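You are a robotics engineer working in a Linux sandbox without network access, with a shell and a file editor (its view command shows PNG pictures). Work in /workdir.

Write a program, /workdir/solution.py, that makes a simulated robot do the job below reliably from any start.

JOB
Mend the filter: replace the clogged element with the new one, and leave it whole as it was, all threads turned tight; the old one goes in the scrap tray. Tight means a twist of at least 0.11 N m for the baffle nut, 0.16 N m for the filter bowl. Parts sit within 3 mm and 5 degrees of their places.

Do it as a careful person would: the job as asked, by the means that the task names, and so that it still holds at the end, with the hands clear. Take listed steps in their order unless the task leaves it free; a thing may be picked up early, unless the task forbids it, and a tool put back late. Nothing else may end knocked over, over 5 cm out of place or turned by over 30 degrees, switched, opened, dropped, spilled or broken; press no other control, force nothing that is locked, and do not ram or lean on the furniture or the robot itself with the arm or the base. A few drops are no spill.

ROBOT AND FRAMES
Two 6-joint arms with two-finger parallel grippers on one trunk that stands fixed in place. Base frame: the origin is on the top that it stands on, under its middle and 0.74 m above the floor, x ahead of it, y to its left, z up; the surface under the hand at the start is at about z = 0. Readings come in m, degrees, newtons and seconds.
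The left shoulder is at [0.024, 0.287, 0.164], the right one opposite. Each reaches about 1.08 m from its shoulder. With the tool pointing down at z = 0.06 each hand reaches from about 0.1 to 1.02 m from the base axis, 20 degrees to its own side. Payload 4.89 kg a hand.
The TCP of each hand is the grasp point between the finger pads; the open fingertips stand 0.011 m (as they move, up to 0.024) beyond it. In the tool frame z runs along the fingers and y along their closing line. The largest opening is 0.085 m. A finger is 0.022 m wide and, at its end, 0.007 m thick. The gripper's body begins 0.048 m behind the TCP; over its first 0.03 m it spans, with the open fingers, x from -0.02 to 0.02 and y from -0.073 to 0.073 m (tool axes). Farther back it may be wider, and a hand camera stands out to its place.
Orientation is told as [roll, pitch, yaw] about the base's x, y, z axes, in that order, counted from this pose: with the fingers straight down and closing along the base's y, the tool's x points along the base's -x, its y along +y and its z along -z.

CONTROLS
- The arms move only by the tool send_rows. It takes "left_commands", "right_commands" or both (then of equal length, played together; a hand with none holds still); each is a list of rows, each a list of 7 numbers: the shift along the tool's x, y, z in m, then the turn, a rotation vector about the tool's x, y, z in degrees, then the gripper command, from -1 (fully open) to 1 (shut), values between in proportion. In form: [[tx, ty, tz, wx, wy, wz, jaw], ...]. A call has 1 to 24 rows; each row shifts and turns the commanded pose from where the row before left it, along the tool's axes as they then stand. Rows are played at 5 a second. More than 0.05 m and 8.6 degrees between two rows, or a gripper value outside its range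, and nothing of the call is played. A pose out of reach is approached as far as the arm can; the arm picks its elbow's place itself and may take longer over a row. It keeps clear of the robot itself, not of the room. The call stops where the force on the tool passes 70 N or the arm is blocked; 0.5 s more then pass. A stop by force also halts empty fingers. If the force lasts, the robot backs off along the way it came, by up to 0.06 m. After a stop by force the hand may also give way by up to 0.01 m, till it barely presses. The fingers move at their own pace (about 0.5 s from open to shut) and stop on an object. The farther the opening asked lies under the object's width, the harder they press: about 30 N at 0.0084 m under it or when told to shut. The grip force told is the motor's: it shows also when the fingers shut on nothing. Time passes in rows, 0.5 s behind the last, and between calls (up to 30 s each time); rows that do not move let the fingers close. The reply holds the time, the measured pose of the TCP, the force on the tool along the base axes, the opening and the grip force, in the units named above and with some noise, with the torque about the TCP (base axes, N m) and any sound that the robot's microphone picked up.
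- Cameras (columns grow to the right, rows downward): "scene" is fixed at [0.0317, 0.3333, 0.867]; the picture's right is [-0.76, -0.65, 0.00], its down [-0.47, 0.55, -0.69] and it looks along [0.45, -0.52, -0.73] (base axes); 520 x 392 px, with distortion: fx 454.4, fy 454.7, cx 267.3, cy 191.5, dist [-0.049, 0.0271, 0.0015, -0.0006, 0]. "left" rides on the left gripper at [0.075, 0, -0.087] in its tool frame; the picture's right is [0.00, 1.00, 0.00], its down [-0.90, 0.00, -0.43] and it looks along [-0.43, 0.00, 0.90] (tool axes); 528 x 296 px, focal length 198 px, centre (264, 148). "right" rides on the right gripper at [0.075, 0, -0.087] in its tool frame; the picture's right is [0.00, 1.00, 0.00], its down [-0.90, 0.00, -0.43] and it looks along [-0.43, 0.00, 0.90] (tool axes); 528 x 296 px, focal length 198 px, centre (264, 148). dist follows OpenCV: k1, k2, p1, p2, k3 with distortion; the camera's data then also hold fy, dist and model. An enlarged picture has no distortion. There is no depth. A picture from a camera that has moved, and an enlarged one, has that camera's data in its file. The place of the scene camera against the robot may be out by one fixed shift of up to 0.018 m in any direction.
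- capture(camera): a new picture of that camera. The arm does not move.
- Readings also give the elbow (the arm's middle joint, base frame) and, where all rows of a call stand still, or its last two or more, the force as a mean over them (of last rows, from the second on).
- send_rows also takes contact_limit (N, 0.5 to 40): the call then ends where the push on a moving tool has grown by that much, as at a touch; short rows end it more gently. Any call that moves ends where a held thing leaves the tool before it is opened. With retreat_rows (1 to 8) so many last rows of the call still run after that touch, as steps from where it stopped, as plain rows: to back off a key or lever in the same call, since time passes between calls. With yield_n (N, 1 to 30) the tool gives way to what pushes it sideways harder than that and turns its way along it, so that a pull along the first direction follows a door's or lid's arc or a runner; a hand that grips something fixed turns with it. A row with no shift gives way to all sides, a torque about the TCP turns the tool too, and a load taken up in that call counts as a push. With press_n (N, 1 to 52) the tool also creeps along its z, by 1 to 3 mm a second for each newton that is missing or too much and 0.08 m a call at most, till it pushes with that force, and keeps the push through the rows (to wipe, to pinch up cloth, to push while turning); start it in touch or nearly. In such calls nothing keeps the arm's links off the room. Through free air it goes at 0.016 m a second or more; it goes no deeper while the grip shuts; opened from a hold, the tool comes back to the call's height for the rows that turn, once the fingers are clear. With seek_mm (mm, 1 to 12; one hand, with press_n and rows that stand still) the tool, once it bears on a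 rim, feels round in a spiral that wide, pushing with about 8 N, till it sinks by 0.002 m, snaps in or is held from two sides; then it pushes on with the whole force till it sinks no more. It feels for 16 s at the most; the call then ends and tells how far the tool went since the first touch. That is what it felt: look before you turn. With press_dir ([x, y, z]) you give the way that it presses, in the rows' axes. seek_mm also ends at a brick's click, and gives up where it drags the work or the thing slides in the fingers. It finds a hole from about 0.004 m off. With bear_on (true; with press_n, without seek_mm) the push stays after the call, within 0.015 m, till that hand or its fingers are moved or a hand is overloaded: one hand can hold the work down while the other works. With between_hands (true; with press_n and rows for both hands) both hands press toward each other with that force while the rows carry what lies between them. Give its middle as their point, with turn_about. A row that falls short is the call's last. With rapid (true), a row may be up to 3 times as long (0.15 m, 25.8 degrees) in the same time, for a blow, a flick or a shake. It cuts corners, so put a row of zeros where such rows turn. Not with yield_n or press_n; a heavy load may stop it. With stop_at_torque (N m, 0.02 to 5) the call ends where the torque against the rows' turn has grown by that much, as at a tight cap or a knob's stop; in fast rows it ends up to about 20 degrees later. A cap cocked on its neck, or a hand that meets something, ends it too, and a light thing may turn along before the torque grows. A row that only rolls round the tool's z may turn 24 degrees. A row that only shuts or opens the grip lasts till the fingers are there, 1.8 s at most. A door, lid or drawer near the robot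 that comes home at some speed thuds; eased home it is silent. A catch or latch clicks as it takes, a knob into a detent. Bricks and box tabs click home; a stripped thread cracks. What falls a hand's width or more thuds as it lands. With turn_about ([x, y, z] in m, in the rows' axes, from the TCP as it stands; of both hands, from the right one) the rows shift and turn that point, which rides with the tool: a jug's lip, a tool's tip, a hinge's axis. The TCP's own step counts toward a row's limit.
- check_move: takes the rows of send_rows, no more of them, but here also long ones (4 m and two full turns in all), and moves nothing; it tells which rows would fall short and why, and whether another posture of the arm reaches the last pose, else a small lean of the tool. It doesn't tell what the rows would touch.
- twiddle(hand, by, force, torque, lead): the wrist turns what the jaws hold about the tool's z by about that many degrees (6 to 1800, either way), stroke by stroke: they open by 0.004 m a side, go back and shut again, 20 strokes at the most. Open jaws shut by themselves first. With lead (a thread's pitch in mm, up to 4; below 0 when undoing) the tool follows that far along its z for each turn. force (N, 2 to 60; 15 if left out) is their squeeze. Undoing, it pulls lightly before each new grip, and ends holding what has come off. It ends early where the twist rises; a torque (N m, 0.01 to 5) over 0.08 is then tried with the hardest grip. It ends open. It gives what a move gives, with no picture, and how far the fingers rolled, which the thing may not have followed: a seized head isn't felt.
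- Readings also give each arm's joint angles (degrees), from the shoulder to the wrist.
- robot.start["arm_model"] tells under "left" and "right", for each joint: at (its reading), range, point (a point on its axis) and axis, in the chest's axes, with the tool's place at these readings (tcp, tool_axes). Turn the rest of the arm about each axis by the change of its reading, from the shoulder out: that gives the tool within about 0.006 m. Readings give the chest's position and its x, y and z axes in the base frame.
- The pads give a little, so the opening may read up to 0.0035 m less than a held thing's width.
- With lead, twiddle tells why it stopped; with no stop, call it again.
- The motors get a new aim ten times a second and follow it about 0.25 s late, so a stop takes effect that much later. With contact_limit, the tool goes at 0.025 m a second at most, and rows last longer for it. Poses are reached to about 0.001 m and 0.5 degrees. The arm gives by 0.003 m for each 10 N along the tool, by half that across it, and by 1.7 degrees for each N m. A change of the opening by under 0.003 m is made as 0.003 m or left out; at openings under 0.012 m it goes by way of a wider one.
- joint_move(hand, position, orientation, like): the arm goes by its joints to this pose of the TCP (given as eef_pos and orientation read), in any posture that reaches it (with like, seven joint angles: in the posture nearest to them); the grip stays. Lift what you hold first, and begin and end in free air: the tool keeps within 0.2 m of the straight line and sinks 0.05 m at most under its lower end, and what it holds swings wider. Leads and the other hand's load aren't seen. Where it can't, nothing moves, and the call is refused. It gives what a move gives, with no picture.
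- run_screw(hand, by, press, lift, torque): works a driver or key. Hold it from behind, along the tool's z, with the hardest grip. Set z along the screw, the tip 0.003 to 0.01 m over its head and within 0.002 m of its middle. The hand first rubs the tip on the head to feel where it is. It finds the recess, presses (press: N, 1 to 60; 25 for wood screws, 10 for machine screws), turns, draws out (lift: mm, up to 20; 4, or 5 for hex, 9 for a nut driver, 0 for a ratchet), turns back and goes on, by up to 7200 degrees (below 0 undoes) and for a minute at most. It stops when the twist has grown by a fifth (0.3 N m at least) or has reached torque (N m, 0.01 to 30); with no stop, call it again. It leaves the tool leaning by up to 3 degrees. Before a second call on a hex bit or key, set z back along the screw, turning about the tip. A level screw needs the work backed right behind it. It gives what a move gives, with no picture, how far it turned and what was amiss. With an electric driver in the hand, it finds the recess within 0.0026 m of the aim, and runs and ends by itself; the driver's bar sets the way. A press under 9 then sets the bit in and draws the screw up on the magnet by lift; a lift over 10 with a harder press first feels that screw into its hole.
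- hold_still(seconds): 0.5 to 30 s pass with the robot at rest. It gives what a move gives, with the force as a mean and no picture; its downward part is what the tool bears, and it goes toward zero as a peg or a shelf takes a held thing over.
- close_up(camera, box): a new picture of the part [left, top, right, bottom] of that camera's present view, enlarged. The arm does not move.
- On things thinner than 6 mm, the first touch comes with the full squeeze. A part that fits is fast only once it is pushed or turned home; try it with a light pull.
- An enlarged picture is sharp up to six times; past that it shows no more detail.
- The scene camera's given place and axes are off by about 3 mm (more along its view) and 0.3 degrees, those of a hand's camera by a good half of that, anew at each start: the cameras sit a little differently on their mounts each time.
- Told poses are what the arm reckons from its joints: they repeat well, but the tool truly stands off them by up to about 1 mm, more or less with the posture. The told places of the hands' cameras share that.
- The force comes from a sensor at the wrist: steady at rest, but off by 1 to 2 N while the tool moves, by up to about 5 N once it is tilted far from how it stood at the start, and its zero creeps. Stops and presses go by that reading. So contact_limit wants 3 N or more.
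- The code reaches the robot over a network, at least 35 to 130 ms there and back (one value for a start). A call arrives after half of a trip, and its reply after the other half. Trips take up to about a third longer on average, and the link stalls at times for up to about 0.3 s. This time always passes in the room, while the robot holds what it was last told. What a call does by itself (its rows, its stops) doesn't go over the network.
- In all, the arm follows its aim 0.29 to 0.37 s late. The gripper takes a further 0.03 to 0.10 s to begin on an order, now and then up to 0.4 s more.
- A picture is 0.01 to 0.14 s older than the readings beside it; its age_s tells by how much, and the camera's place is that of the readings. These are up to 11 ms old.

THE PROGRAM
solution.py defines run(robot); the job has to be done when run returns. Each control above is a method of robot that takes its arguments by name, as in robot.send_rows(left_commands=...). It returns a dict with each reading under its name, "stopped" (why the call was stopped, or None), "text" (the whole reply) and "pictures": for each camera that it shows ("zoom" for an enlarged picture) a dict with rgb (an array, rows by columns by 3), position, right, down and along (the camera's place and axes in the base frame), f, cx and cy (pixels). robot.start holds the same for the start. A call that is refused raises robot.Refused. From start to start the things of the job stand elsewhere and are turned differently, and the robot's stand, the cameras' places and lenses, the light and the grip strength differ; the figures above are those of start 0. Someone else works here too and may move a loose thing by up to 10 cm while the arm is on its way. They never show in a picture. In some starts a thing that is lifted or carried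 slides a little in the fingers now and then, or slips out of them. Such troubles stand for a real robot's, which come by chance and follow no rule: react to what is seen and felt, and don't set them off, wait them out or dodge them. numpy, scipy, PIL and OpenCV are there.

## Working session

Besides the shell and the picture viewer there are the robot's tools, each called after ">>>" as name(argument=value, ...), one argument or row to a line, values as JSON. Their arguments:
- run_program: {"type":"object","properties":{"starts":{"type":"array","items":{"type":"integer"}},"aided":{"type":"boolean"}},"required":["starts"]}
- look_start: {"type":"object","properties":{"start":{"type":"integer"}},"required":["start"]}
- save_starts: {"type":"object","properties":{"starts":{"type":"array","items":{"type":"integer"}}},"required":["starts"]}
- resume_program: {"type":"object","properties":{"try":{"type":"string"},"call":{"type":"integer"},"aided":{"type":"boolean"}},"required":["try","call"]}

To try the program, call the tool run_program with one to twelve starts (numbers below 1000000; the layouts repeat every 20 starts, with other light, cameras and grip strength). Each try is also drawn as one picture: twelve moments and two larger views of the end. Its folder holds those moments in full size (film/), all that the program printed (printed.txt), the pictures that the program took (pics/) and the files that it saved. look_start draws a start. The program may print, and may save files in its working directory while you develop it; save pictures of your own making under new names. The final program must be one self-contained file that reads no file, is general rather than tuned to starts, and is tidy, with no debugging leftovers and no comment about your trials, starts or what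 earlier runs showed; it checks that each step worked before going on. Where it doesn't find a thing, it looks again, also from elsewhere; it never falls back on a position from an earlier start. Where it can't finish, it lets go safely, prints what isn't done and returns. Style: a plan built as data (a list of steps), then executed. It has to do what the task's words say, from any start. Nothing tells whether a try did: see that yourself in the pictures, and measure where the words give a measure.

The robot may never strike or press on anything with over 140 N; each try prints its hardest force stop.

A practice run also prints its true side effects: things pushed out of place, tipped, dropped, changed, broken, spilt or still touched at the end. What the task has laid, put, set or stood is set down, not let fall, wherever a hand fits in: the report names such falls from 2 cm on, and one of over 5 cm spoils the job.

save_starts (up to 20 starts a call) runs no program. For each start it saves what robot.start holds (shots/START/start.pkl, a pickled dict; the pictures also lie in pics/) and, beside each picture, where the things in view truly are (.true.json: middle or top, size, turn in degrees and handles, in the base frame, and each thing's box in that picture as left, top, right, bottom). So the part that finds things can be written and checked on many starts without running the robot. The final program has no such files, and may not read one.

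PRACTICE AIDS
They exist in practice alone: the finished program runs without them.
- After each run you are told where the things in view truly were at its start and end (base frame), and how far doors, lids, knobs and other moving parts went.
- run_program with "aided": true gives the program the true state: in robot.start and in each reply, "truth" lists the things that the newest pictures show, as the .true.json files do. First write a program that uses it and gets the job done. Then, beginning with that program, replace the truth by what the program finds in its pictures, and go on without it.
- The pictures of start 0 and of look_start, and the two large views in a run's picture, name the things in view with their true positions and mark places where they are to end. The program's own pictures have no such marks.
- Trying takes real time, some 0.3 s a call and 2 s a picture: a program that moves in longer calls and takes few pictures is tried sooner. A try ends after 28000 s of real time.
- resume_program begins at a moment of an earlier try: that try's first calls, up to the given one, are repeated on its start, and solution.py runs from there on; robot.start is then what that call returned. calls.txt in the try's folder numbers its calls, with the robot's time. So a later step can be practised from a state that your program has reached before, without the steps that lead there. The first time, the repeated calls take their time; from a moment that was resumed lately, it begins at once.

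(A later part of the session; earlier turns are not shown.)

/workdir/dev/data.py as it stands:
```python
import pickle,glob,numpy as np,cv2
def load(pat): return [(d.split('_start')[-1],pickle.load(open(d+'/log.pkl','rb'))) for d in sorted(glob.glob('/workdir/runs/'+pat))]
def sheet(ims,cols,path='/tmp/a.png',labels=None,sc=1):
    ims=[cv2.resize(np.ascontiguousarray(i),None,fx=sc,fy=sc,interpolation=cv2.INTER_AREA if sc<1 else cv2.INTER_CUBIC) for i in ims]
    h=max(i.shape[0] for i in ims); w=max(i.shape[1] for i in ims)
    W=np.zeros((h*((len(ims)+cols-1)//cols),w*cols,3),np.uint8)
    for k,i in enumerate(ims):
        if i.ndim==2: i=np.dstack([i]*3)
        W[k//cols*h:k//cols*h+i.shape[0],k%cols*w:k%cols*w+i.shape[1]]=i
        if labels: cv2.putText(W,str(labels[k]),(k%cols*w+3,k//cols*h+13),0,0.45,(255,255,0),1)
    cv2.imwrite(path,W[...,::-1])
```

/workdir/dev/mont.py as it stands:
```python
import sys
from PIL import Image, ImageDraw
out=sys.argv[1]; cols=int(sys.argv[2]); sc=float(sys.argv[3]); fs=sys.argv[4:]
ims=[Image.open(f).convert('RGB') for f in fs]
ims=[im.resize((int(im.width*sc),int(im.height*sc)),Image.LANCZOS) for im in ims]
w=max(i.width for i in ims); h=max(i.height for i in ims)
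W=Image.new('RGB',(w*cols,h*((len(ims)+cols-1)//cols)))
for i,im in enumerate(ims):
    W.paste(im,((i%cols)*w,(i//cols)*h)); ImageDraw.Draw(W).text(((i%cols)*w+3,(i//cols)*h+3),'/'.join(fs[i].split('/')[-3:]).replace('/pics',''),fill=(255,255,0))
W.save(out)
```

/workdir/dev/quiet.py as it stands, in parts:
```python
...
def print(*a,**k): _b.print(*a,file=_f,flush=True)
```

```bash
cd /workdir/dev; cat > v1.py <<'E'
from data import *
L=load('012_start2[0-3]')
ims=[];lab=[]
for s,log in L:
    for e in log[:5]:
        ims.append(e['pic']['rgb']);lab.append(s+e['tag'])
sheet(ims,5,labels=lab,sc=0.75)
print([ (k,(v.shape if hasattr(v,'shape') and v.ndim>1 else v)) for k,v in log[5]['zoom'].items()])
print([ (k,(v.shape if hasattr(v,'shape') and v.ndim>1 else v)) for k,v in log[5]['pic'].items()])
for t in log[1]['truth']: print(t)
E
python3 v1.py
```

```text
[('position', array([0.273 , 0.0487, 0.2466])), ('right', array([-1.6e-03,  1.0e+00,  9.0e-04])), ('down', array([0.903 , 0.0011, 0.4295])), ('along', array([ 0.4295,  0.0015, -0.903 ])), ('f', 449.8), ('cx', 261.7), ('cy', 168.5), ('age_s', 0.042), ('rgb', (296, 528, 3))]
[('position', array([0.2731, 0.0487, 0.2468])), ('right', array([-1.6e-03,  1.0e+00,  7.0e-04])), ('down', array([0.9033, 0.0012, 0.429 ])), ('along', array([ 0.429 ,  0.0013, -0.9033])), ('f', 197.6), ('cx', 264.0), ('cy', 148.0), ('age_s', 0.039), ('rgb', (296, 528, 3))]
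{'name': 'new element', 'centre': [0.369, -0.033, 0.018], 'size': [0.03, 0.03, 0.036], 'yaw': 80.0, 'tilt': 0, 'foot_top_z': [0.0, 0.036]}
{'name': 'filter bowl', 'centre': [0.348, 0.05, 0.081], 'size': [0.049, 0.049, 0.089], 'yaw': -90.0, 'tilt': 0, 'foot_top_z': [0.036, 0.125]}
{'name': 'bowl guard', 'centre': [0.348, 0.05, 0.065], 'size': [0.057, 0.057, 0.058], 'yaw': -90.0, 'tilt': 0, 'foot_top_z': [0.036, 0.094]}
{'name': 'scrap tray', 'top': [0.314, 0.212, 0.004], 'size': [0.116, 0.086], 'yaw': -118.0}
{'name': 'pallet plate', 'centre': [0.318, -0.2, 0.022], 'size': [0.138, 0.138, 0.043], 'yaw': -86.0, 'tilt': 0, 'foot_top_z': [0.0, 0.043]}
{'name': 'pallet foot', 'centre': [0.248, -0.36, 0.021], 'size': [0.04, 0.036, 0.042], 'yaw': -90.0, 'tilt': 0, 'foot_top_z': [0.0, 0.042]}
{'name': 'filter leaflet', 'centre': [0.585, 0.133, 0.133], 'size': [0.42, 0.193, 0.265], 'yaw': -89.0, 'tilt': 0, 'foot_top_z': [0.0, 0.265]}
{'name': 'scrap tray', 'centre': [0.314, 0.212, 0.015], 'size': [0.13, 0.1, 0.03], 'yaw': -118.0, 'tilt': 0, 'foot_top_z': [0.0, 0.03]}
```

View /tmp/a.png

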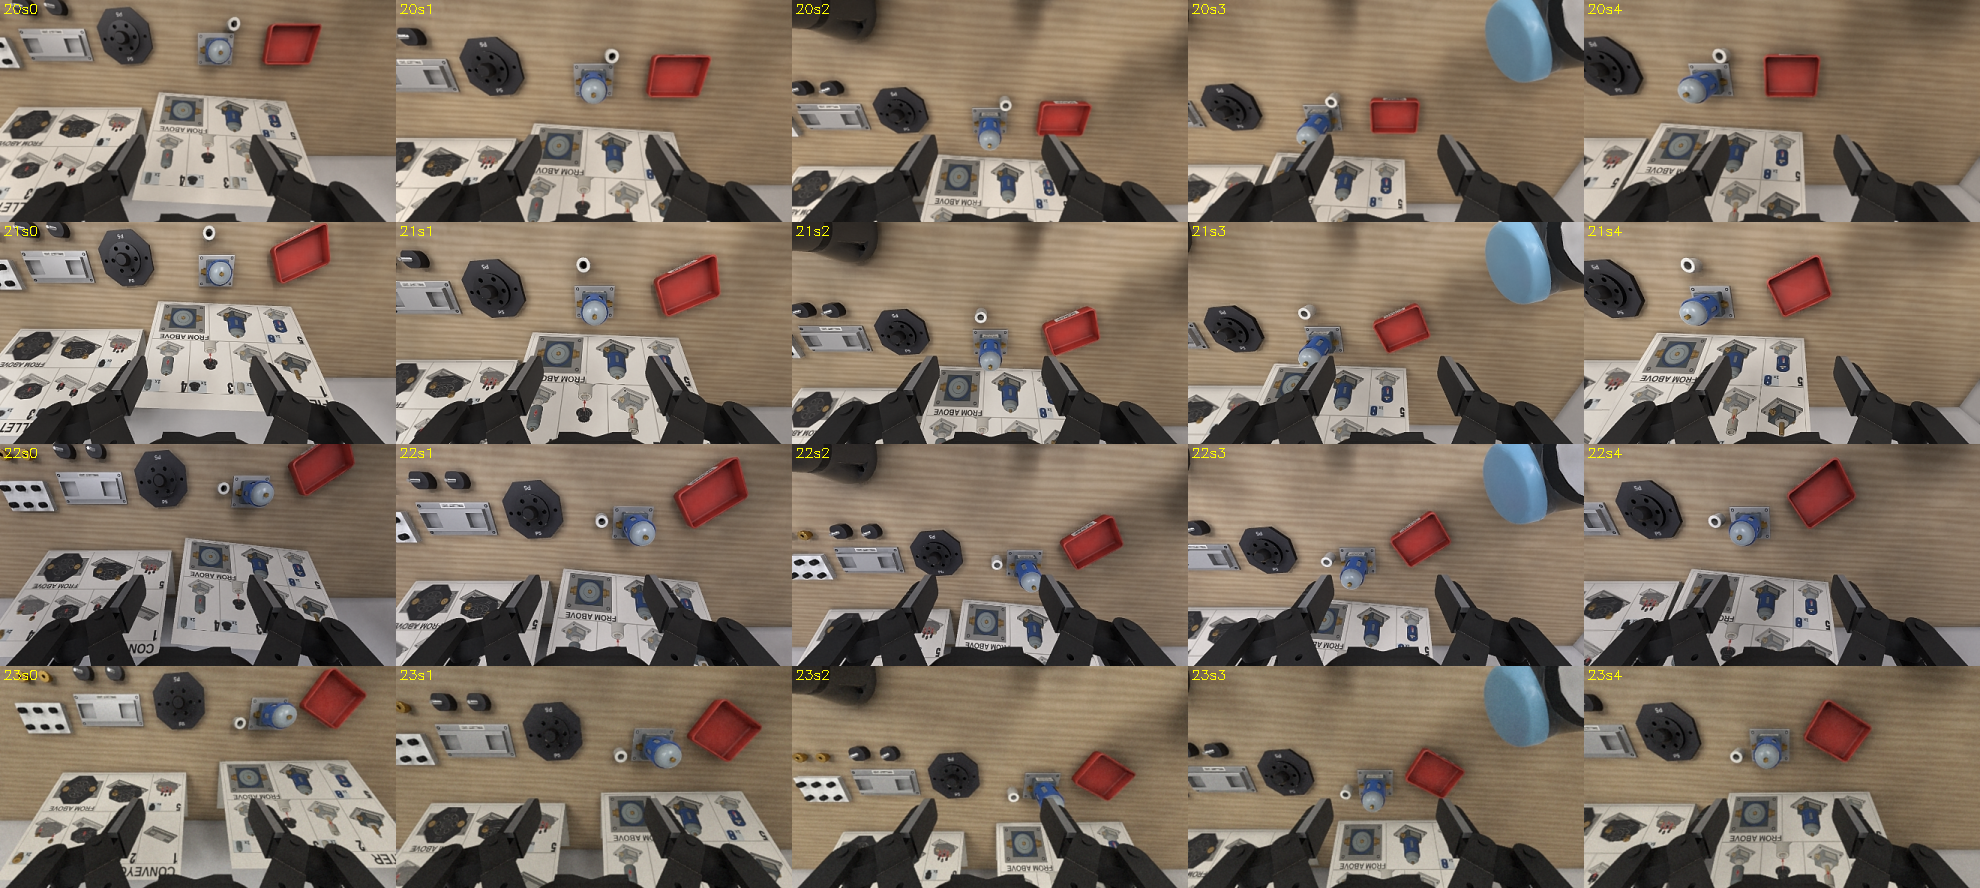

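```bash
cd /workdir/dev; cat > v1.py <<'E'
from data import *
L=load('012_start2[0-2]')
ims=[];lab=[]
for s,log in L:
    for e in log[5:9]:
        ims.append(e['zoom']['rgb']);lab.append(s+e['tag'])
    n=0
    for e in log:
        if e['tag'] in('g grip','g lift','e near','e grip') and n<6:
            if e['tag']=='g grip' and n>0: continue
            if e['tag']=='g lift' and n>1: continue
            ims.append(e['pic']['rgb']);lab.append(s+e['tag']);n+=1
            if n==4: break
sheet(ims,4,labels=lab,sc=0.9)
E
python3 v1.py
```

```text
(no output)
```

View /tmp/a.png

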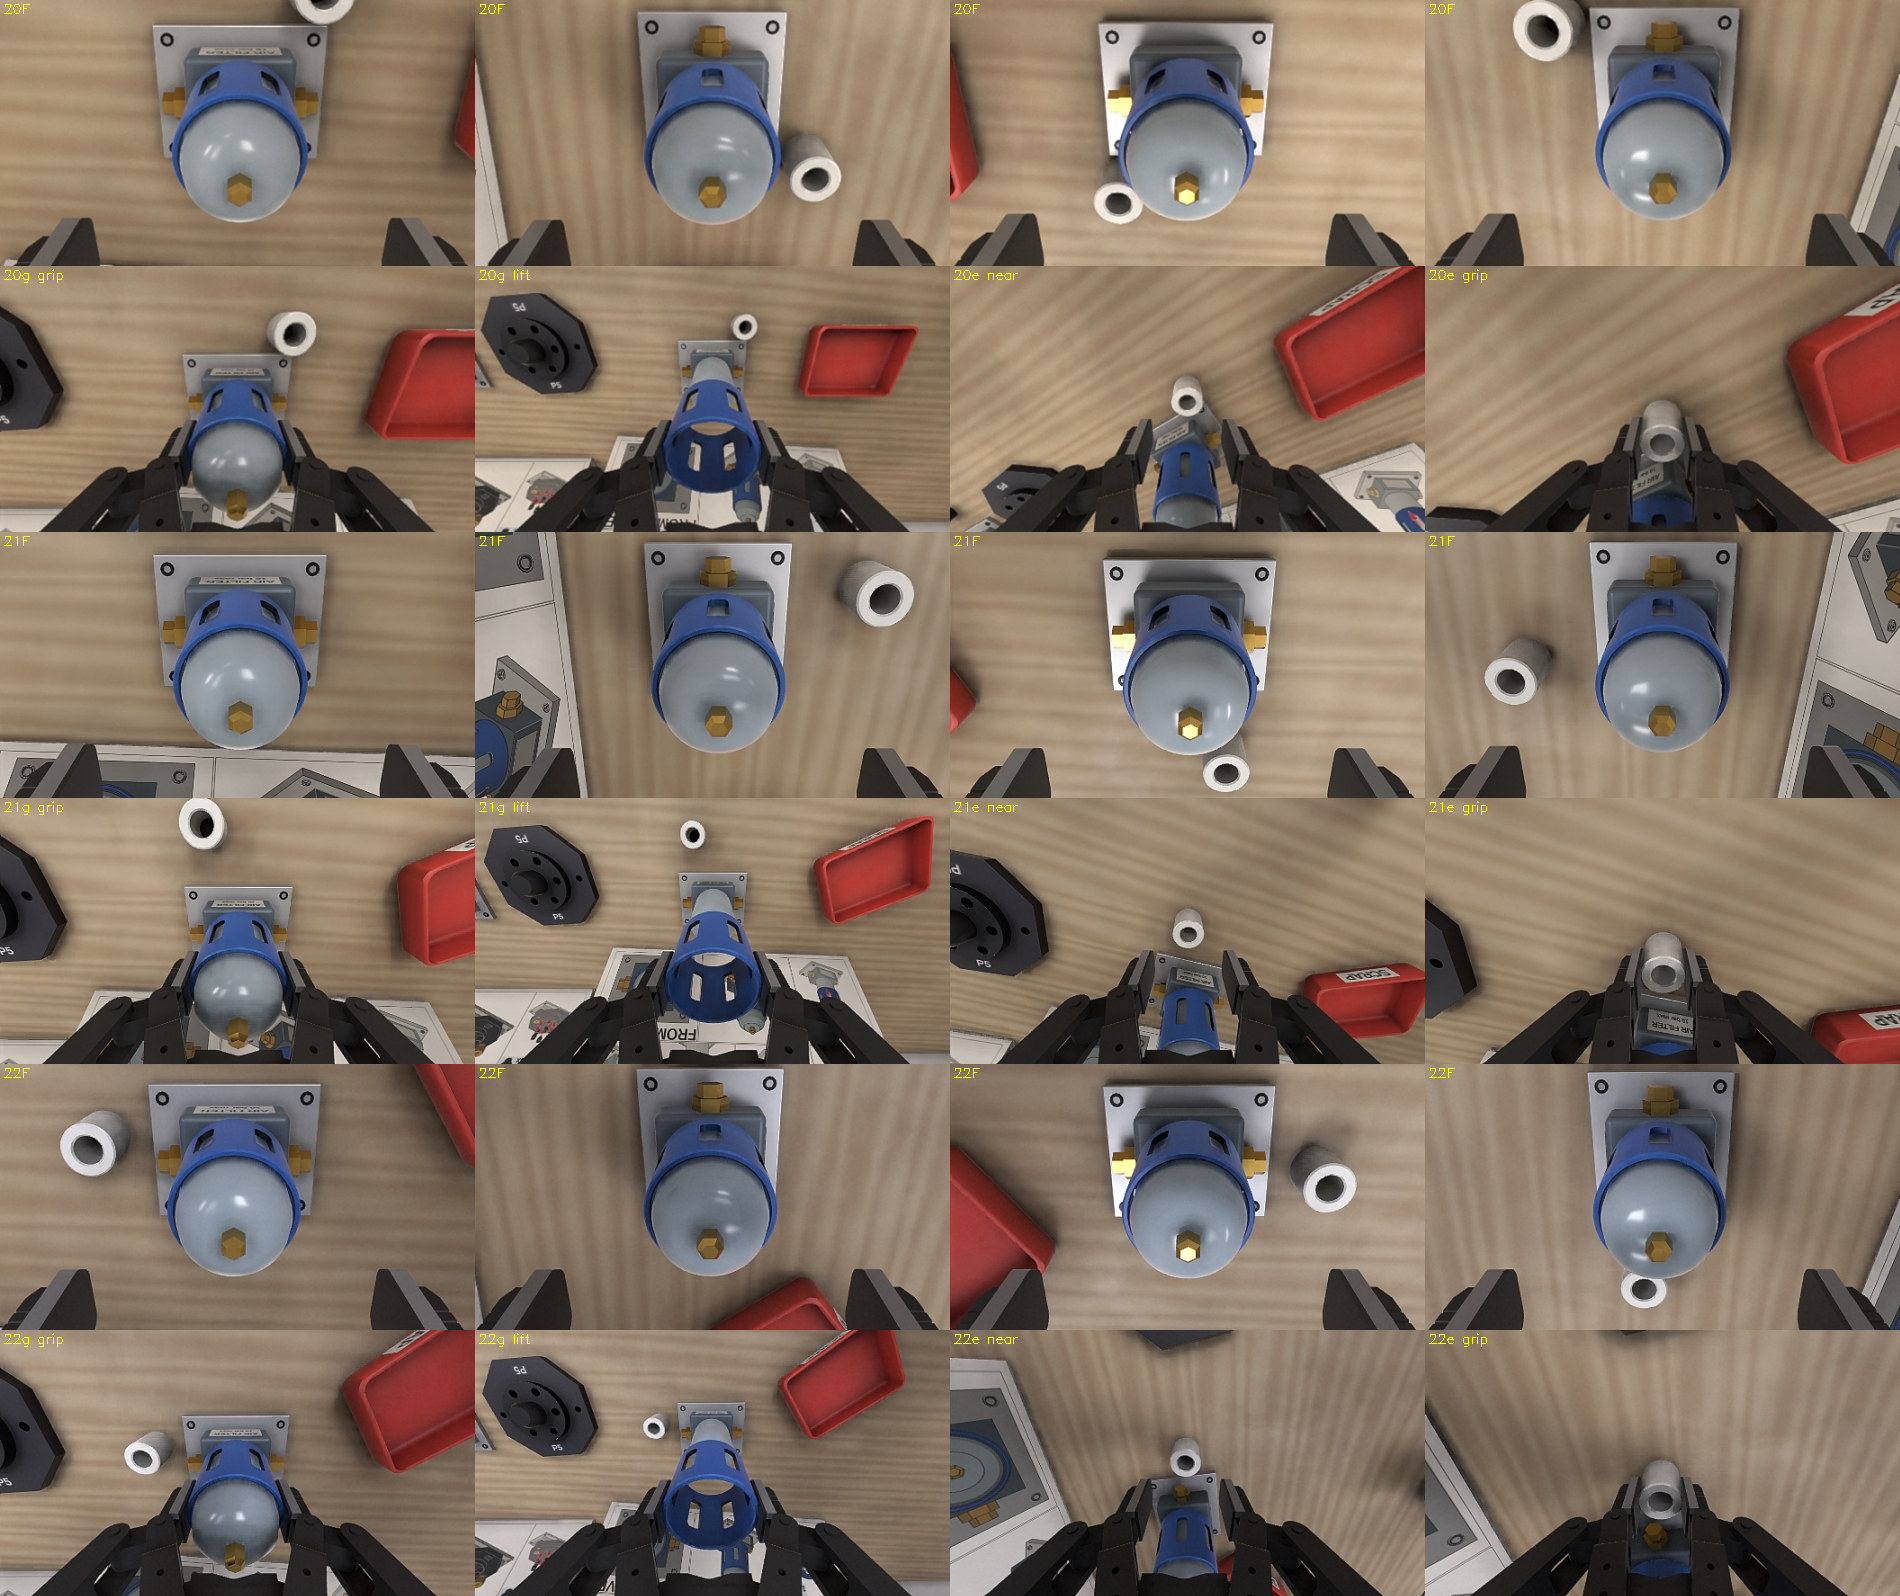

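```bash
cd /workdir; for d in 003 004 005 006 007 011; do echo $d $(ls runs/${d}_start12/pics/*.png | xargs -n1 basename | tr '\n' ' '); done; cat dev/e5.py; cat dev/e9.py
```

```text
003 000_left.png 000_right.png 000_scene.png 008_right.png 009_zoom.png 013_right.png 014_zoom.png 017_right.png 023_right.png 024_zoom.png 036_right.png 037_zoom.png 043_right.png 044_zoom.png 050_right.png 051_zoom.png 054_right.png 055_zoom.png
004 056_zoom.png 057_scene.png 060_right.png 061_zoom.png 068_right.png 073_right.png 074_zoom.png 091_right.png 092_zoom.png 097_right.png 098_zoom.png 100_right.png 101_zoom.png
005 075_right.png 082_right.png 083_zoom.png 085_right.png 086_zoom.png 089_right.png 090_zoom.png
006 097_right.png 098_zoom.png 100_right.png 101_zoom.png 111_right.png 112_zoom.png 115_right.png 116_zoom.png 119_right.png 120_zoom.png 124_right.png 125_zoom.png 131_right.png 132_zoom.png 134_right.png 135_zoom.png 140_right.png 141_zoom.png 144_right.png 145_zoom.png 152_right.png 153_zoom.png 155_right.png 156_zoom.png 159_right.png 160_zoom.png
007 167_right.png 168_zoom.png 173_right.png 174_zoom.png 178_right.png 179_zoom.png 187_right.png 188_zoom.png 190_right.png 191_zoom.png 194_right.png 195_zoom.png 198_right.png 199_zoom.png 202_right.png 203_zoom.png
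011 206_zoom.png 214_right.png 215_zoom.png 218_right.png 219_zoom.png 221_right.png 222_zoom.png 225_right.png 226_zoom.png 228_right.png 229_zoom.png 233_right.png 235_right.png 237_right.png 239_right.png 241_right.png 243_right.png 245_right.png 247_right.png 249_right.png 252_right.png 254_right.png 256_right.png 258_right.png 260_right.png 262_right.png 264_right.png 266_right.png 268_right.png 270_right.png 272_right.png 274_right.png 276_right.png 278_right.png 280_right.png
def run(robot):
    h=Hand(robot,'right')
    def snap(P=None,half=50):
        r=robot.capture(camera='right'); pic=r['pictures']['right']
        if P is not None: r=zoom_at(robot,'right',pic,P,half)
        tr(r)
    F=np.array([0.348,0,0])
    h.grip(0.045)
    h.go(F+[0,0,0.125],0); h.show()
    h.go(F+[0,0,0.110],0,step=0.003,contact_limit=5); h.show()
    snap(F+[0,0,0.09],50)
    h.grip(0.016); h.show('grip')
    snap(F+[0,0,0.09],50)
    for i in range(6):
        h.go(h.cp,h.ca+[0,0,2],tail=2); h.show('undo')
    for i in range(4):
        r=h.twiddle(by=-1800,force=30,lead=-1.0); h.show()
        snap(F+[0,0,0.09],50)
        if h.r['right_grasp_force']>5: break
    h.go(h.cp+[0,0,0.004],step=0.001); h.show('lift')
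    h.go(h.cp+[0,0,0.03],step=0.004); h.show('lift')
    h.go(h.cp,0); h.show('lift')
    snap(h.p+[0,0,-0.02],50)
    G=np.array([0.24,0.085,0])+[0.1,0,0]
    h.go(G+[0,0,0.15],0); h.go(G+[0,0,0.036],0); h.show()
    h.go(G+[0,0,0.02],0,step=0.002,contact_limit=4); h.show('set')
    h.grip(0.045); h.go(G+[0,0,0.15],0); snap(G,30)
    h.go(F+[0,0,0.15],0); snap(F+[0,0,0.08],30)
    h.grip(0.05)
    h.go(F+[0,0,0.085],0,step=0.005,contact_limit=5); h.show()
    h.grip(0.022); h.show('grip'); snap(F+[0,0,0.07],60)
    h.go(h.cp+[0,0,0.01],step=0.002); h.show('lift')
    h.go(h.cp+[0,0,0.05],step=0.005); h.show('lift'); snap(h.p+[0,0,-0.02],60)
    T=np.array([0.259,0.171,0])
    h.go(T+[0,0,0.145],0); h.go(T+[0,0,0.052],0); h.show()
    h.go(T+[0,0,0.03],0,step=0.002,contact_limit=4); h.show('set')
    h.grip(0.05); h.go(T+[0,0,0.15],0); h.grip(0.085); snap(T,50)
    h.go(F+[0,0,0.15],0); snap(F+[0,0,0.07],35)
    h.go([0.30,0.0,0.13],[0,-45,0]); h.show()
    snap(F+[0,0,0.07],30)
    h.go(F+[0,0,0.15],0)
def run(robot):
    h=Hand(robot,'right')
    def snap(P=None,half=50,n='filter bowl'):
        r=robot.capture(camera='right'); pic=r['pictures']['right']
        if P is not None: r=zoom_at(robot,'right',pic,P,half)
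        trn(r,n)
    def fine(p,a=None):
        p=np.array(p,float); h.go(p,a)
        for i in range(4):
            e=p-h.p
            if np.hypot(e[0],e[1])<0.0004: break
            h.go(h.cp+[e[0],e[1],0.001*(-1)**i])
    def yaw():
        t=thing(robot.capture(camera='right'),'filter bowl'); return t['yaw'], t['foot_top_z']
    F=np.array([0.348,0,0]); B=np.array([0.159,-0.039,0])
    h.go(F+[0,0,0.15],0); h.grip(0.08); h.go(B+[0,0,0.15],0); fine(B+[0,0,0.055],0)
    h.grip(0.0); h.show('grip'); snap(h.p,100)
    h.go(B+[0,0,0.17]); fine(F+[0,0,0.165],0); h.show(); snap(h.p,100)
    h.go(h.cp+[0,0,-0.075],step=0.003,contact_limit=5); h.show('touch'); snap(h.p,100)
    for i in range(4):
        r=h.twiddle(by=1800,force=15,lead=2,torque=0.22); h.show()
        snap(F+[0,0,0.07],70)
        if r['stopped']: break
    h.go(h.cp,[0,0,h.ca[2]])
    h.grip(0.0); h.show('grip')
    for i in range(24):
        h.go(h.cp,h.ca+[0,0,-2]); t0=h.torque[2]; print(i,round(h.ca[2],1),h.a[2],t0,yaw(),h.opening,h.r['stopped'],[l for l in h.r['text'].split('\n') if 'sound' in l])
    h.grip(0.07)
```

```bash
cd /workdir/runs; python3 ../dev/mont.py /tmp/a.png 4 0.9 003_start12/pics/0{24,37,44,51,55}_zoom.png 004_start12/pics/{056,061,074,092,098,101}_zoom.png 005_start12/pics/*_zoom.png 006_start12/pics/{098,101,112,116,120,125,132,135,141,145}_zoom.png; python3 ../dev/mont.py /tmp/b.png 4 0.9 006_start12/pics/{153,156,160}_zoom.png 007_start12/pics/*_zoom.png 011_start12/pics/*_zoom.png
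```

```text
(no output)
```

View /tmp/a.png

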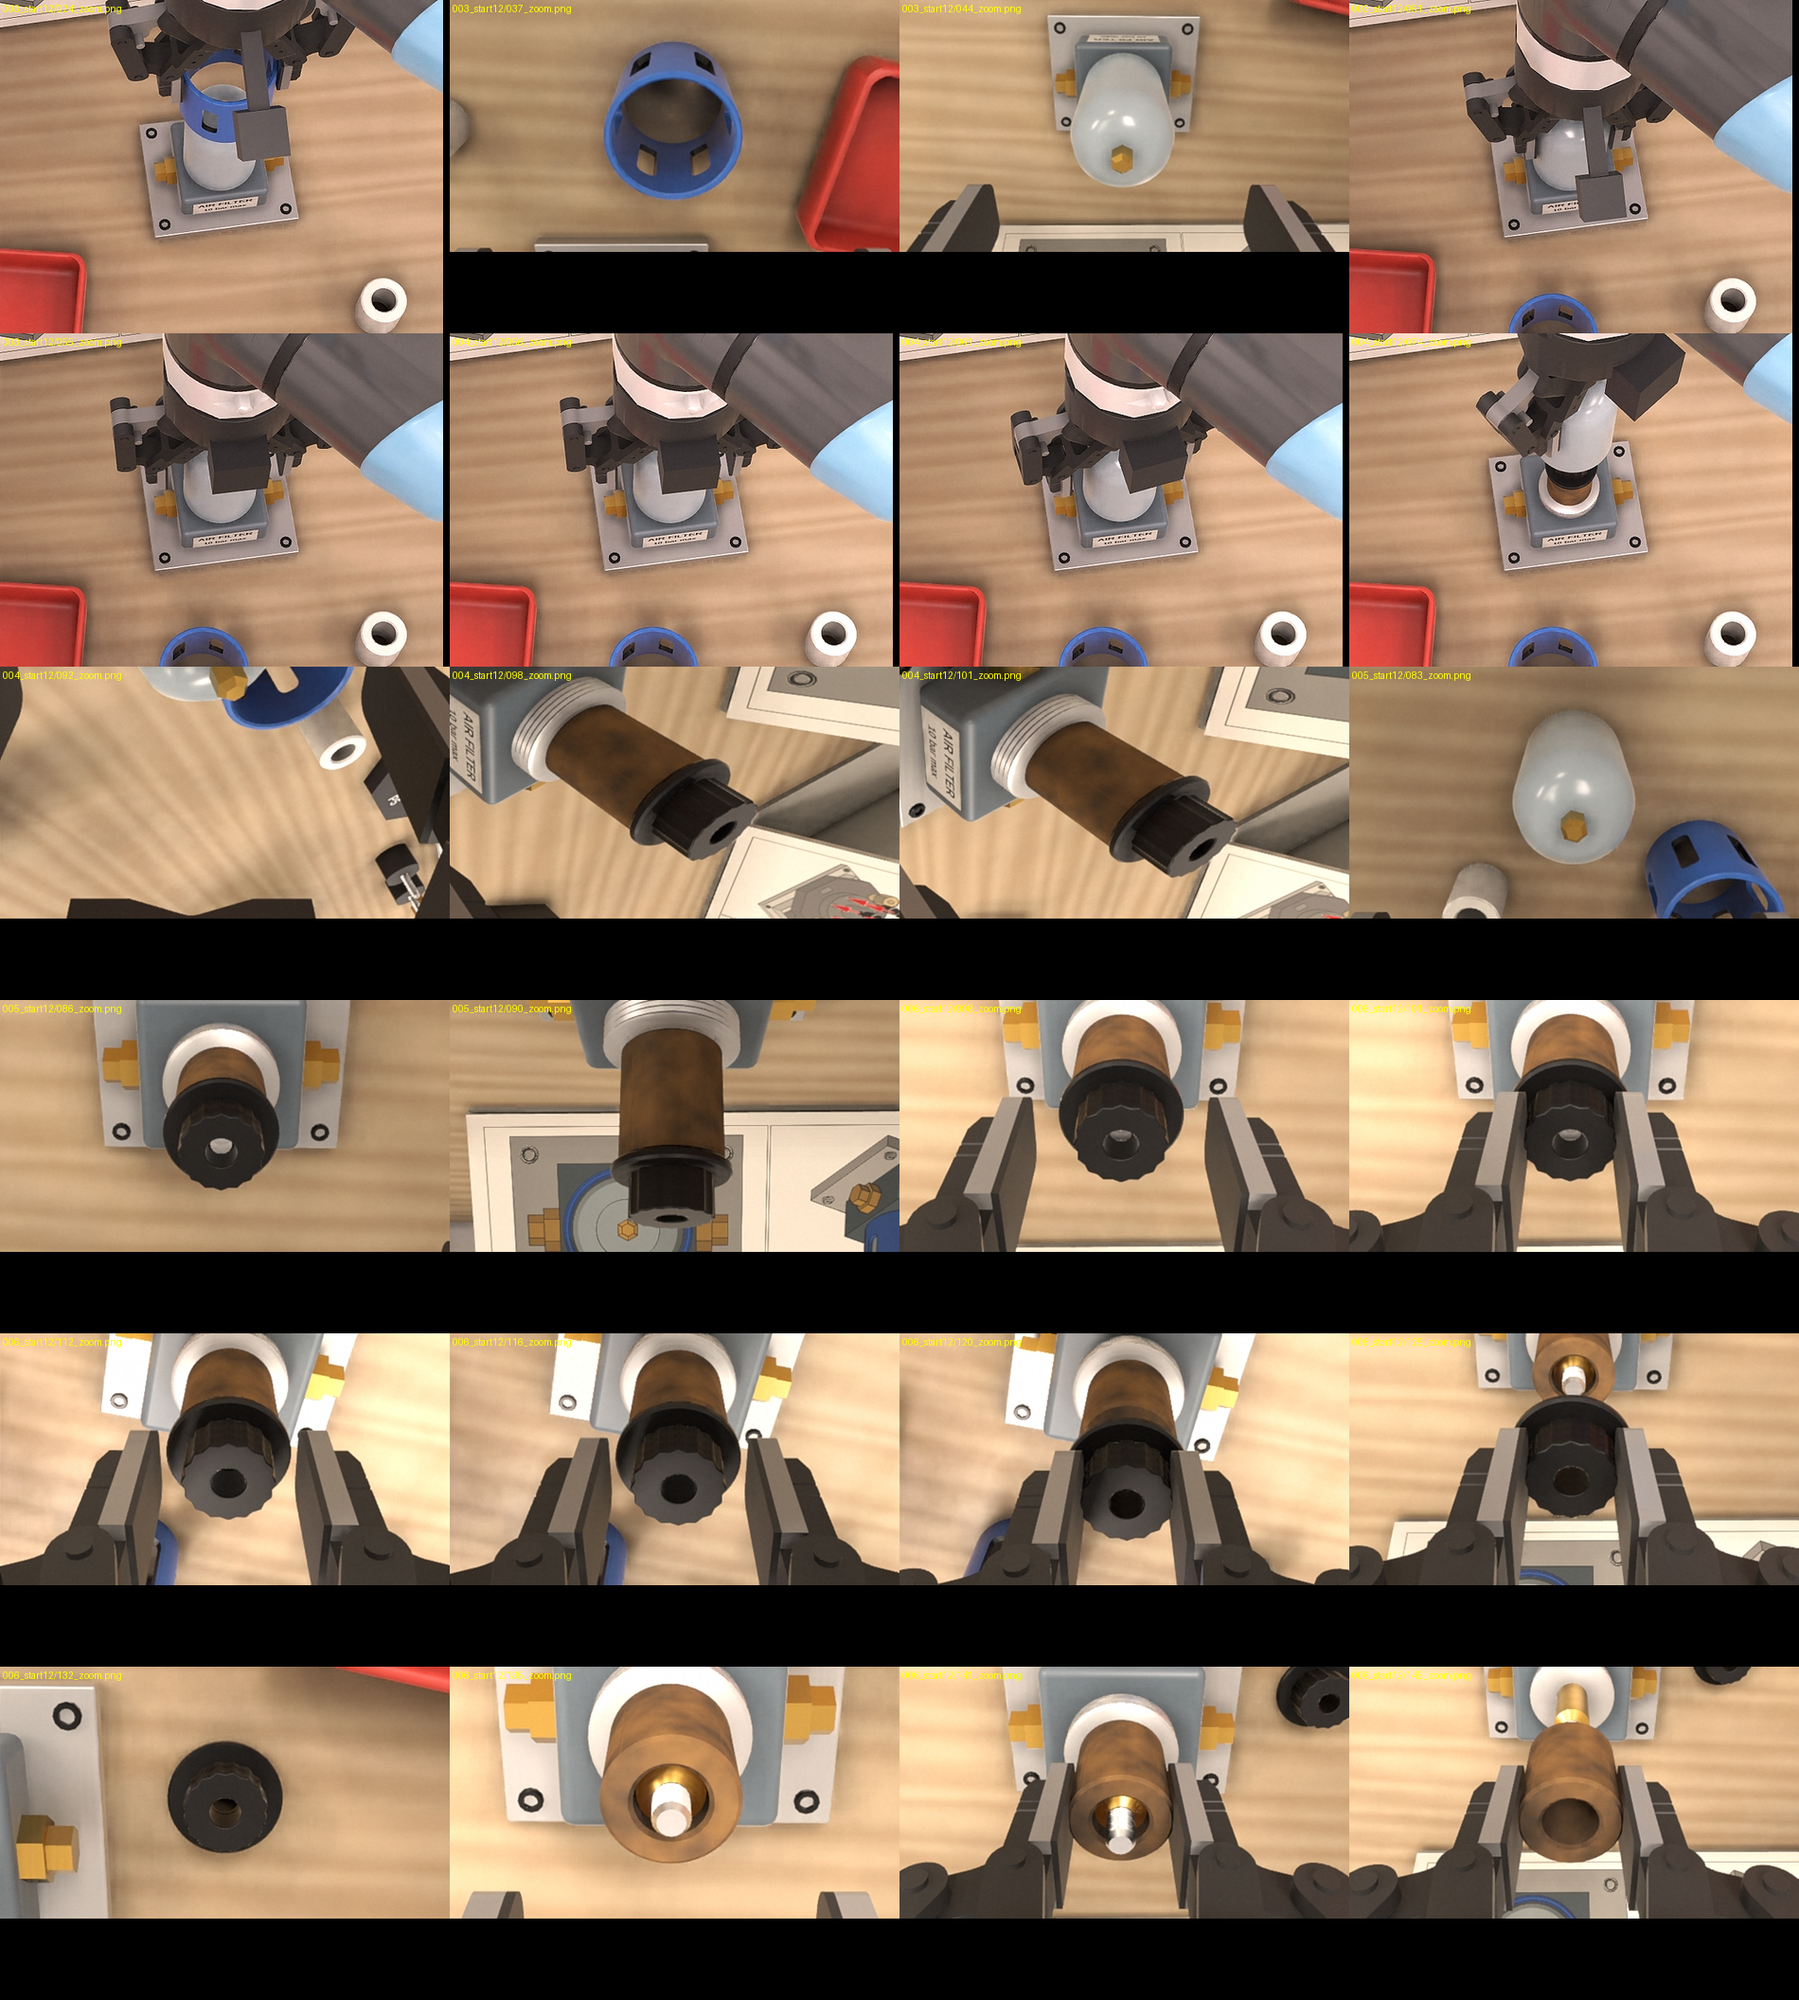

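View /tmp/b.png

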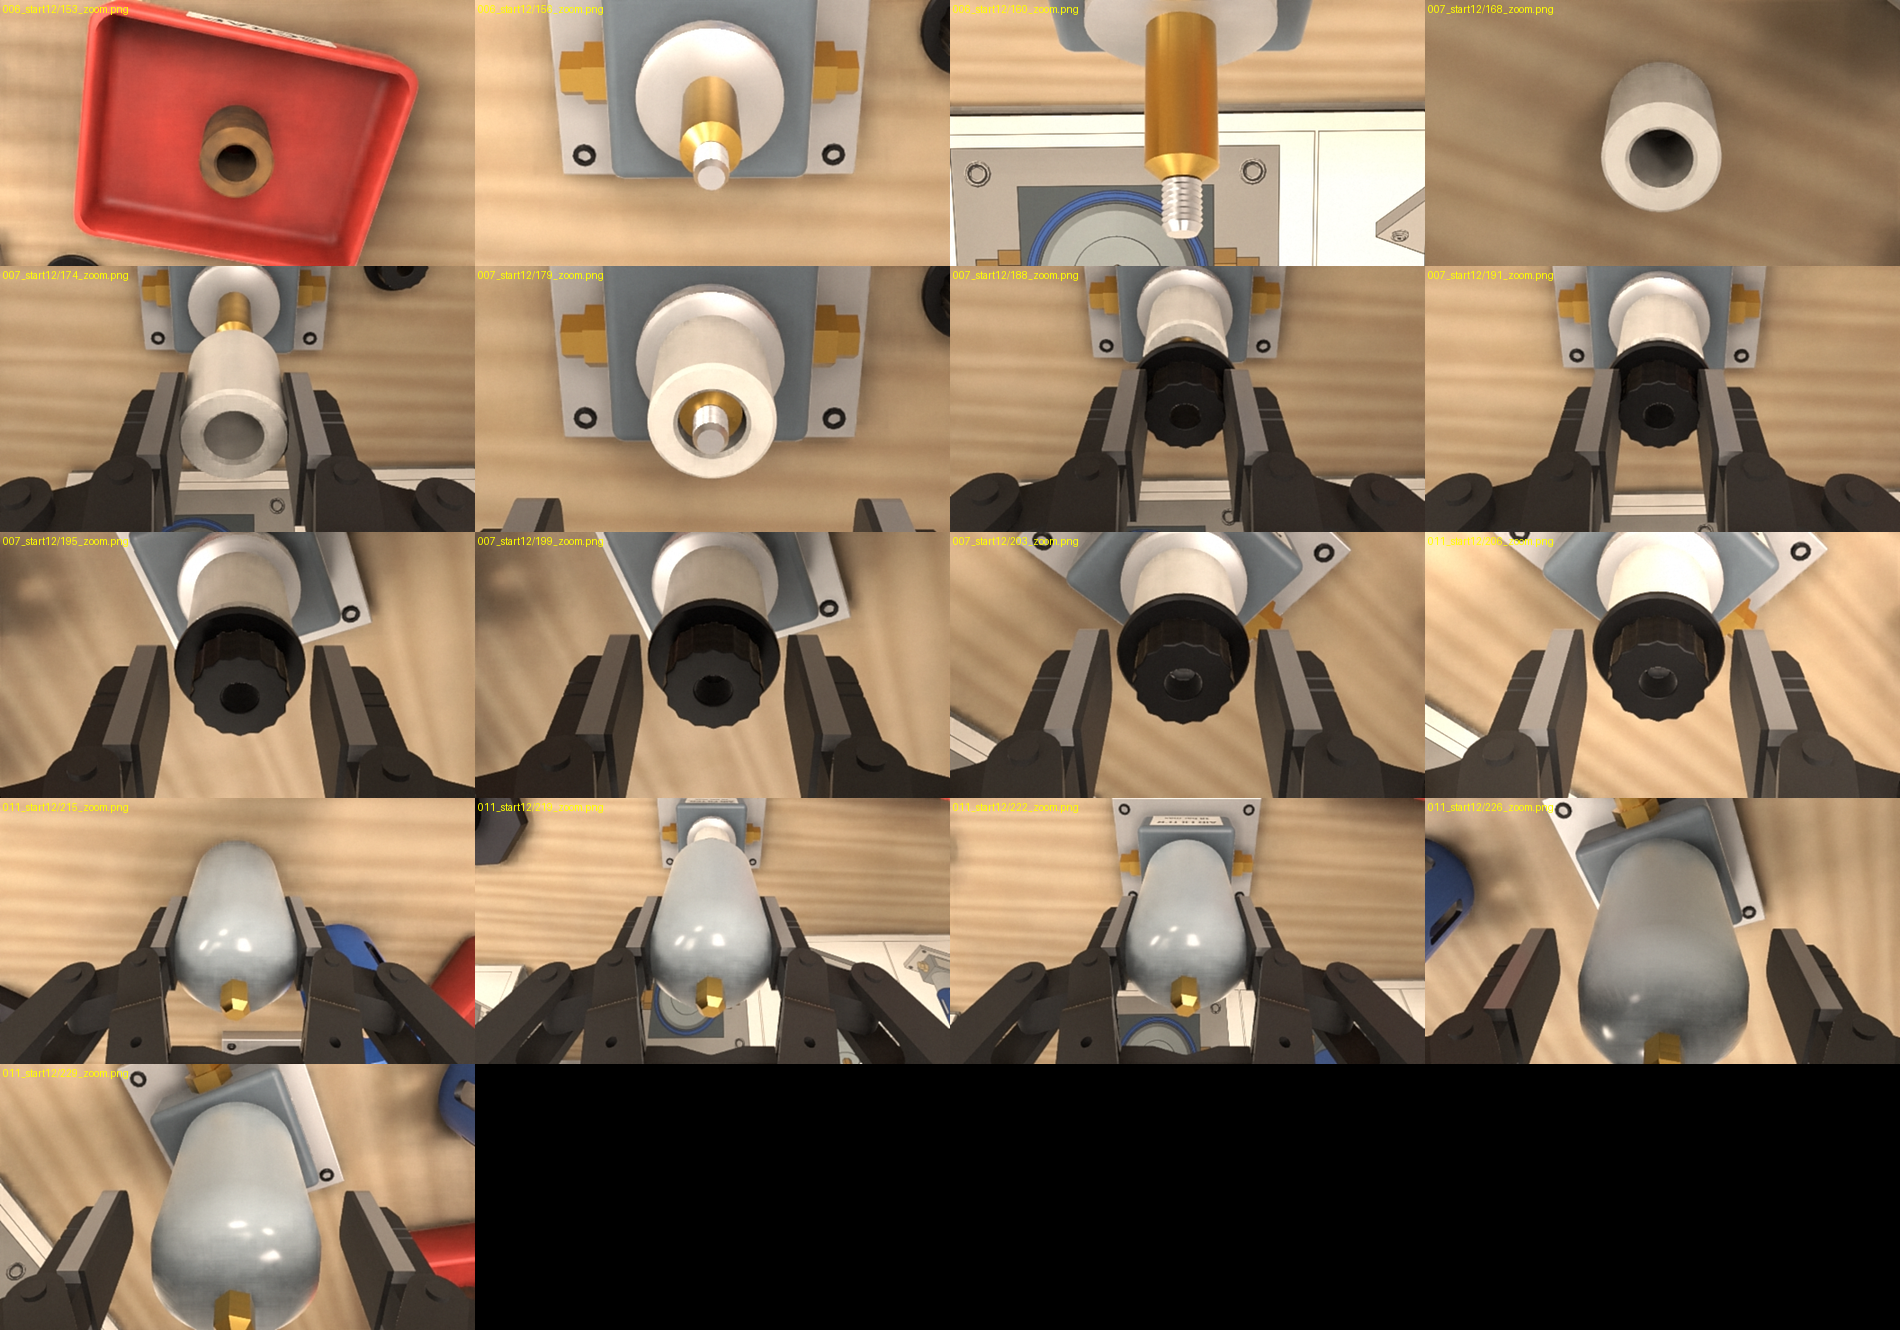

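```bash
cd /workdir/dev; cat > vis.py <<'E'
import numpy as np, cv2
from scipy.spatial.transform import Rotation as Rot
np.set_printoptions(legacy="1.25", suppress=True, linewidth=200, precision=4)
DOWN = np.diag([-1.0, 1.0, -1.0])
UP = np.array([0.0, 0.0, 1.0])
def rot_of(rpy): return Rot.from_euler('xyz', rpy, degrees=True).as_matrix() @ DOWN
def unit(v): return v / np.maximum(np.linalg.norm(v, axis=-1, keepdims=True), 1e-12)
def turn(v): return Rot.from_rotvec(v).as_matrix()

class Shape:
    """A body of revolution, from its section: (radius, height, sharp) corners in mm, anticlockwise."""
    def __init__(s, corners):
        c = np.array(corners, float); pts = c[:, :2] / 1000
        s.height, s.radius = pts[:, 1].max(), pts[:, 0].max()
        s.solid = np.zeros((int(s.height * 4000) + 3, int(s.radius * 4000) + 3), np.uint8)
        cv2.fillPoly(s.solid, [np.round((pts * 4000 + [0, 1]) * 16).astype(np.int32)], 1, shift=4)
        s.solid[1:-1] = cv2.erode(s.solid, np.ones((5, 5), np.uint8))[1:-1]
        rows = []
        for i in range(len(pts)):
            a, b = pts[i], pts[(i + 1) % len(pts)]
            if a[0] == 0 and b[0] == 0: continue
            n = unit(np.array([b[1] - a[1], a[0] - b[0]]))
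            ts = np.linspace(0, 1, int(np.linalg.norm(b - a) / 0.002) + 2)
            rows += [[*(a + t * (b - a)), *n, c[(i + 1) % len(pts), 2] if t == 1 else 0] for t in ts]
        s.rows = np.array(rows)
    def hides(s, P, eye):
        d = unit(eye - P)
        Q = P[:, None] + d[:, None] * np.arange(0.001, 0.1, 0.001)[:, None]
        i = np.clip(np.round(Q[..., 2] * 4000 + 1), 0, s.solid.shape[0] - 1).astype(int)
        j = np.clip(np.round(np.hypot(Q[..., 0], Q[..., 1]) * 4000), 0, s.solid.shape[1] - 1).astype(int)
        return s.solid[i, j].any(1)
    def outline(s, eye):
        """Points on the edges seen from eye, and for each the normal of the plane through edge and eye."""
        r, z, nr, nz, sharp = s.rows.T
        phi = np.linspace(0, 2 * np.pi, 60, endpoint=False)
        ring = np.stack([np.cos(phi), np.sin(phi), 0 * phi], 1)
        facing = nr[:, None] * (ring @ eye - r[:, None]) + (nz * (eye[2] - z))[:, None] > 0
        nxt = np.roll(facing, -1, 0)
        i, j = np.nonzero((r > 0)[:, None] & ((facing != nxt) | (facing & nxt & (sharp[:, None] > 0))))
        P = ring[j] * r[i, None] + UP * z[i, None]
        M = unit(np.cross(np.cross(UP, ring[j]), eye - P))
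        with np.errstate(all='ignore'):
            c = (r - nz * (eye[2] - z) / nr) / np.hypot(eye[0], eye[1])
        k = np.nonzero((np.abs(c) < 1) & (nr > 0))[0]
        for side in (-1, 1):
            a = np.arctan2(eye[1], eye[0]) + side * np.arccos(c[k])
            e = np.stack([np.cos(a), np.sin(a), 0 * a], 1)
            P = np.vstack([P, e * r[k, None] + UP * z[k, None]])
            M = np.vstack([M, e * nr[k, None] + UP * nz[k, None]])
        seen = ~s.hides(P, eye)
        return P[seen], M[seen]

def dome(r, z0, h, r1, n=8):
    return [(r * np.cos(t), z0 + h * np.sin(t), 0) for t in np.linspace(0, np.arccos(r1 / r), n)]
def shapes(b=(24.3,56,24.3),g=(28.4,25,58),e=(15,8.5,36),n=(17,3,11.7,15,4)):
    return dict(
    guard=Shape([(g[1], 0, 1), (g[0], 0, 1), (g[0], g[2], 1), (g[1], g[2], 1)]),
    element=Shape([(e[1], 0, 1), (e[0], 0, 1), (e[0], e[2], 1), (e[1], e[2], 1)]),
    nut=Shape([(n[4], 0, 1), (n[0], 0, 1), (n[0], n[1], 0), (n[2], n[1], 0), (n[2], n[3], 0), (n[4], n[3], 0)]),
    bowl=Shape([(0, 0, 0), (b[0], 0, 1), *dome(b[0], b[1], b[2], 4.5)[:-1], (4.5,b[1]+b[2]*np.sin(np.arccos(4.5/b[0])),1), (4.5, 89, 0), (0, 89, 0)]))
def project(pic, P):
    d = np.asarray(P, float) - pic['position']
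    z = d @ pic['along']
    return np.stack([pic['cx'] + pic['f'] * (d @ pic['right']) / z, pic['cy'] + pic['f'] * (d @ pic['down']) / z], -1)
def loadpic(path):
    import json
    j=json.load(open(path.replace('.png','.json')))
    p={k:(np.array(v) if isinstance(v,list) else v) for k,v in j.items()}
    p['rgb']=cv2.imread(path)[...,::-1].copy(); return p
def overlay(pic,items,sc=2):
    im=cv2.resize(pic['rgb'],None,fx=sc,fy=sc,interpolation=cv2.INTER_CUBIC)
    for sh,pos,R in items:
        P,M=sh.outline(R.T@(pic['position']-pos))
        for u,v in project(pic,P@R.T+pos): cv2.circle(im,(int(round(u*sc)),int(round(v*sc))),1,(0,255,0),-1)
    return im
E
cat /workdir/runs/005_start12/pics/090_zoom.json; cat > v2.py <<'E'
from vis import *; from data import *
S=shapes(); I=np.eye(3); F=np.array([0.348,0,0]); d='/workdir/runs/'
ims=[overlay(loadpic(d+'005_start12/pics/090_zoom.png'),[(S['nut'],F+[0,0,.081],I),(S['element'],F+[0,0,.045],I)]),
overlay(loadpic(d+'005_start12/pics/086_zoom.png'),[(S['nut'],F+[0,0,.081],I)]),
overlay(loadpic(d+'003_start12/pics/044_zoom.png'),[(S['bowl'],F+[0,0,.036],I)]),
overlay(loadpic(d+'011_start12/pics/222_zoom.png'),[(S['bowl'],F+[0,0,.042],I)]),
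overlay(loadpic(d+'007_start12/pics/179_zoom.png'),[(S['element'],F+[0,0,.045],I)]),
overlay(loadpic(d+'003_start12/pics/009_zoom.png'),[(S['guard'],F+[0,0,.036],I)])]
sheet(ims,2,sc=0.9)
E
python3 v2.py
```

```text
{"position": [0.1843, -0.0007, 0.1381], "right": [0.0075, 1.0, -0.0002], "down": [0.33, -0.0023, 0.9439], "along": [0.9439, -0.0072, -0.33], "f": 729.7, "cx": 258.5, "cy": 192.3, "age_s": 0.037}
```

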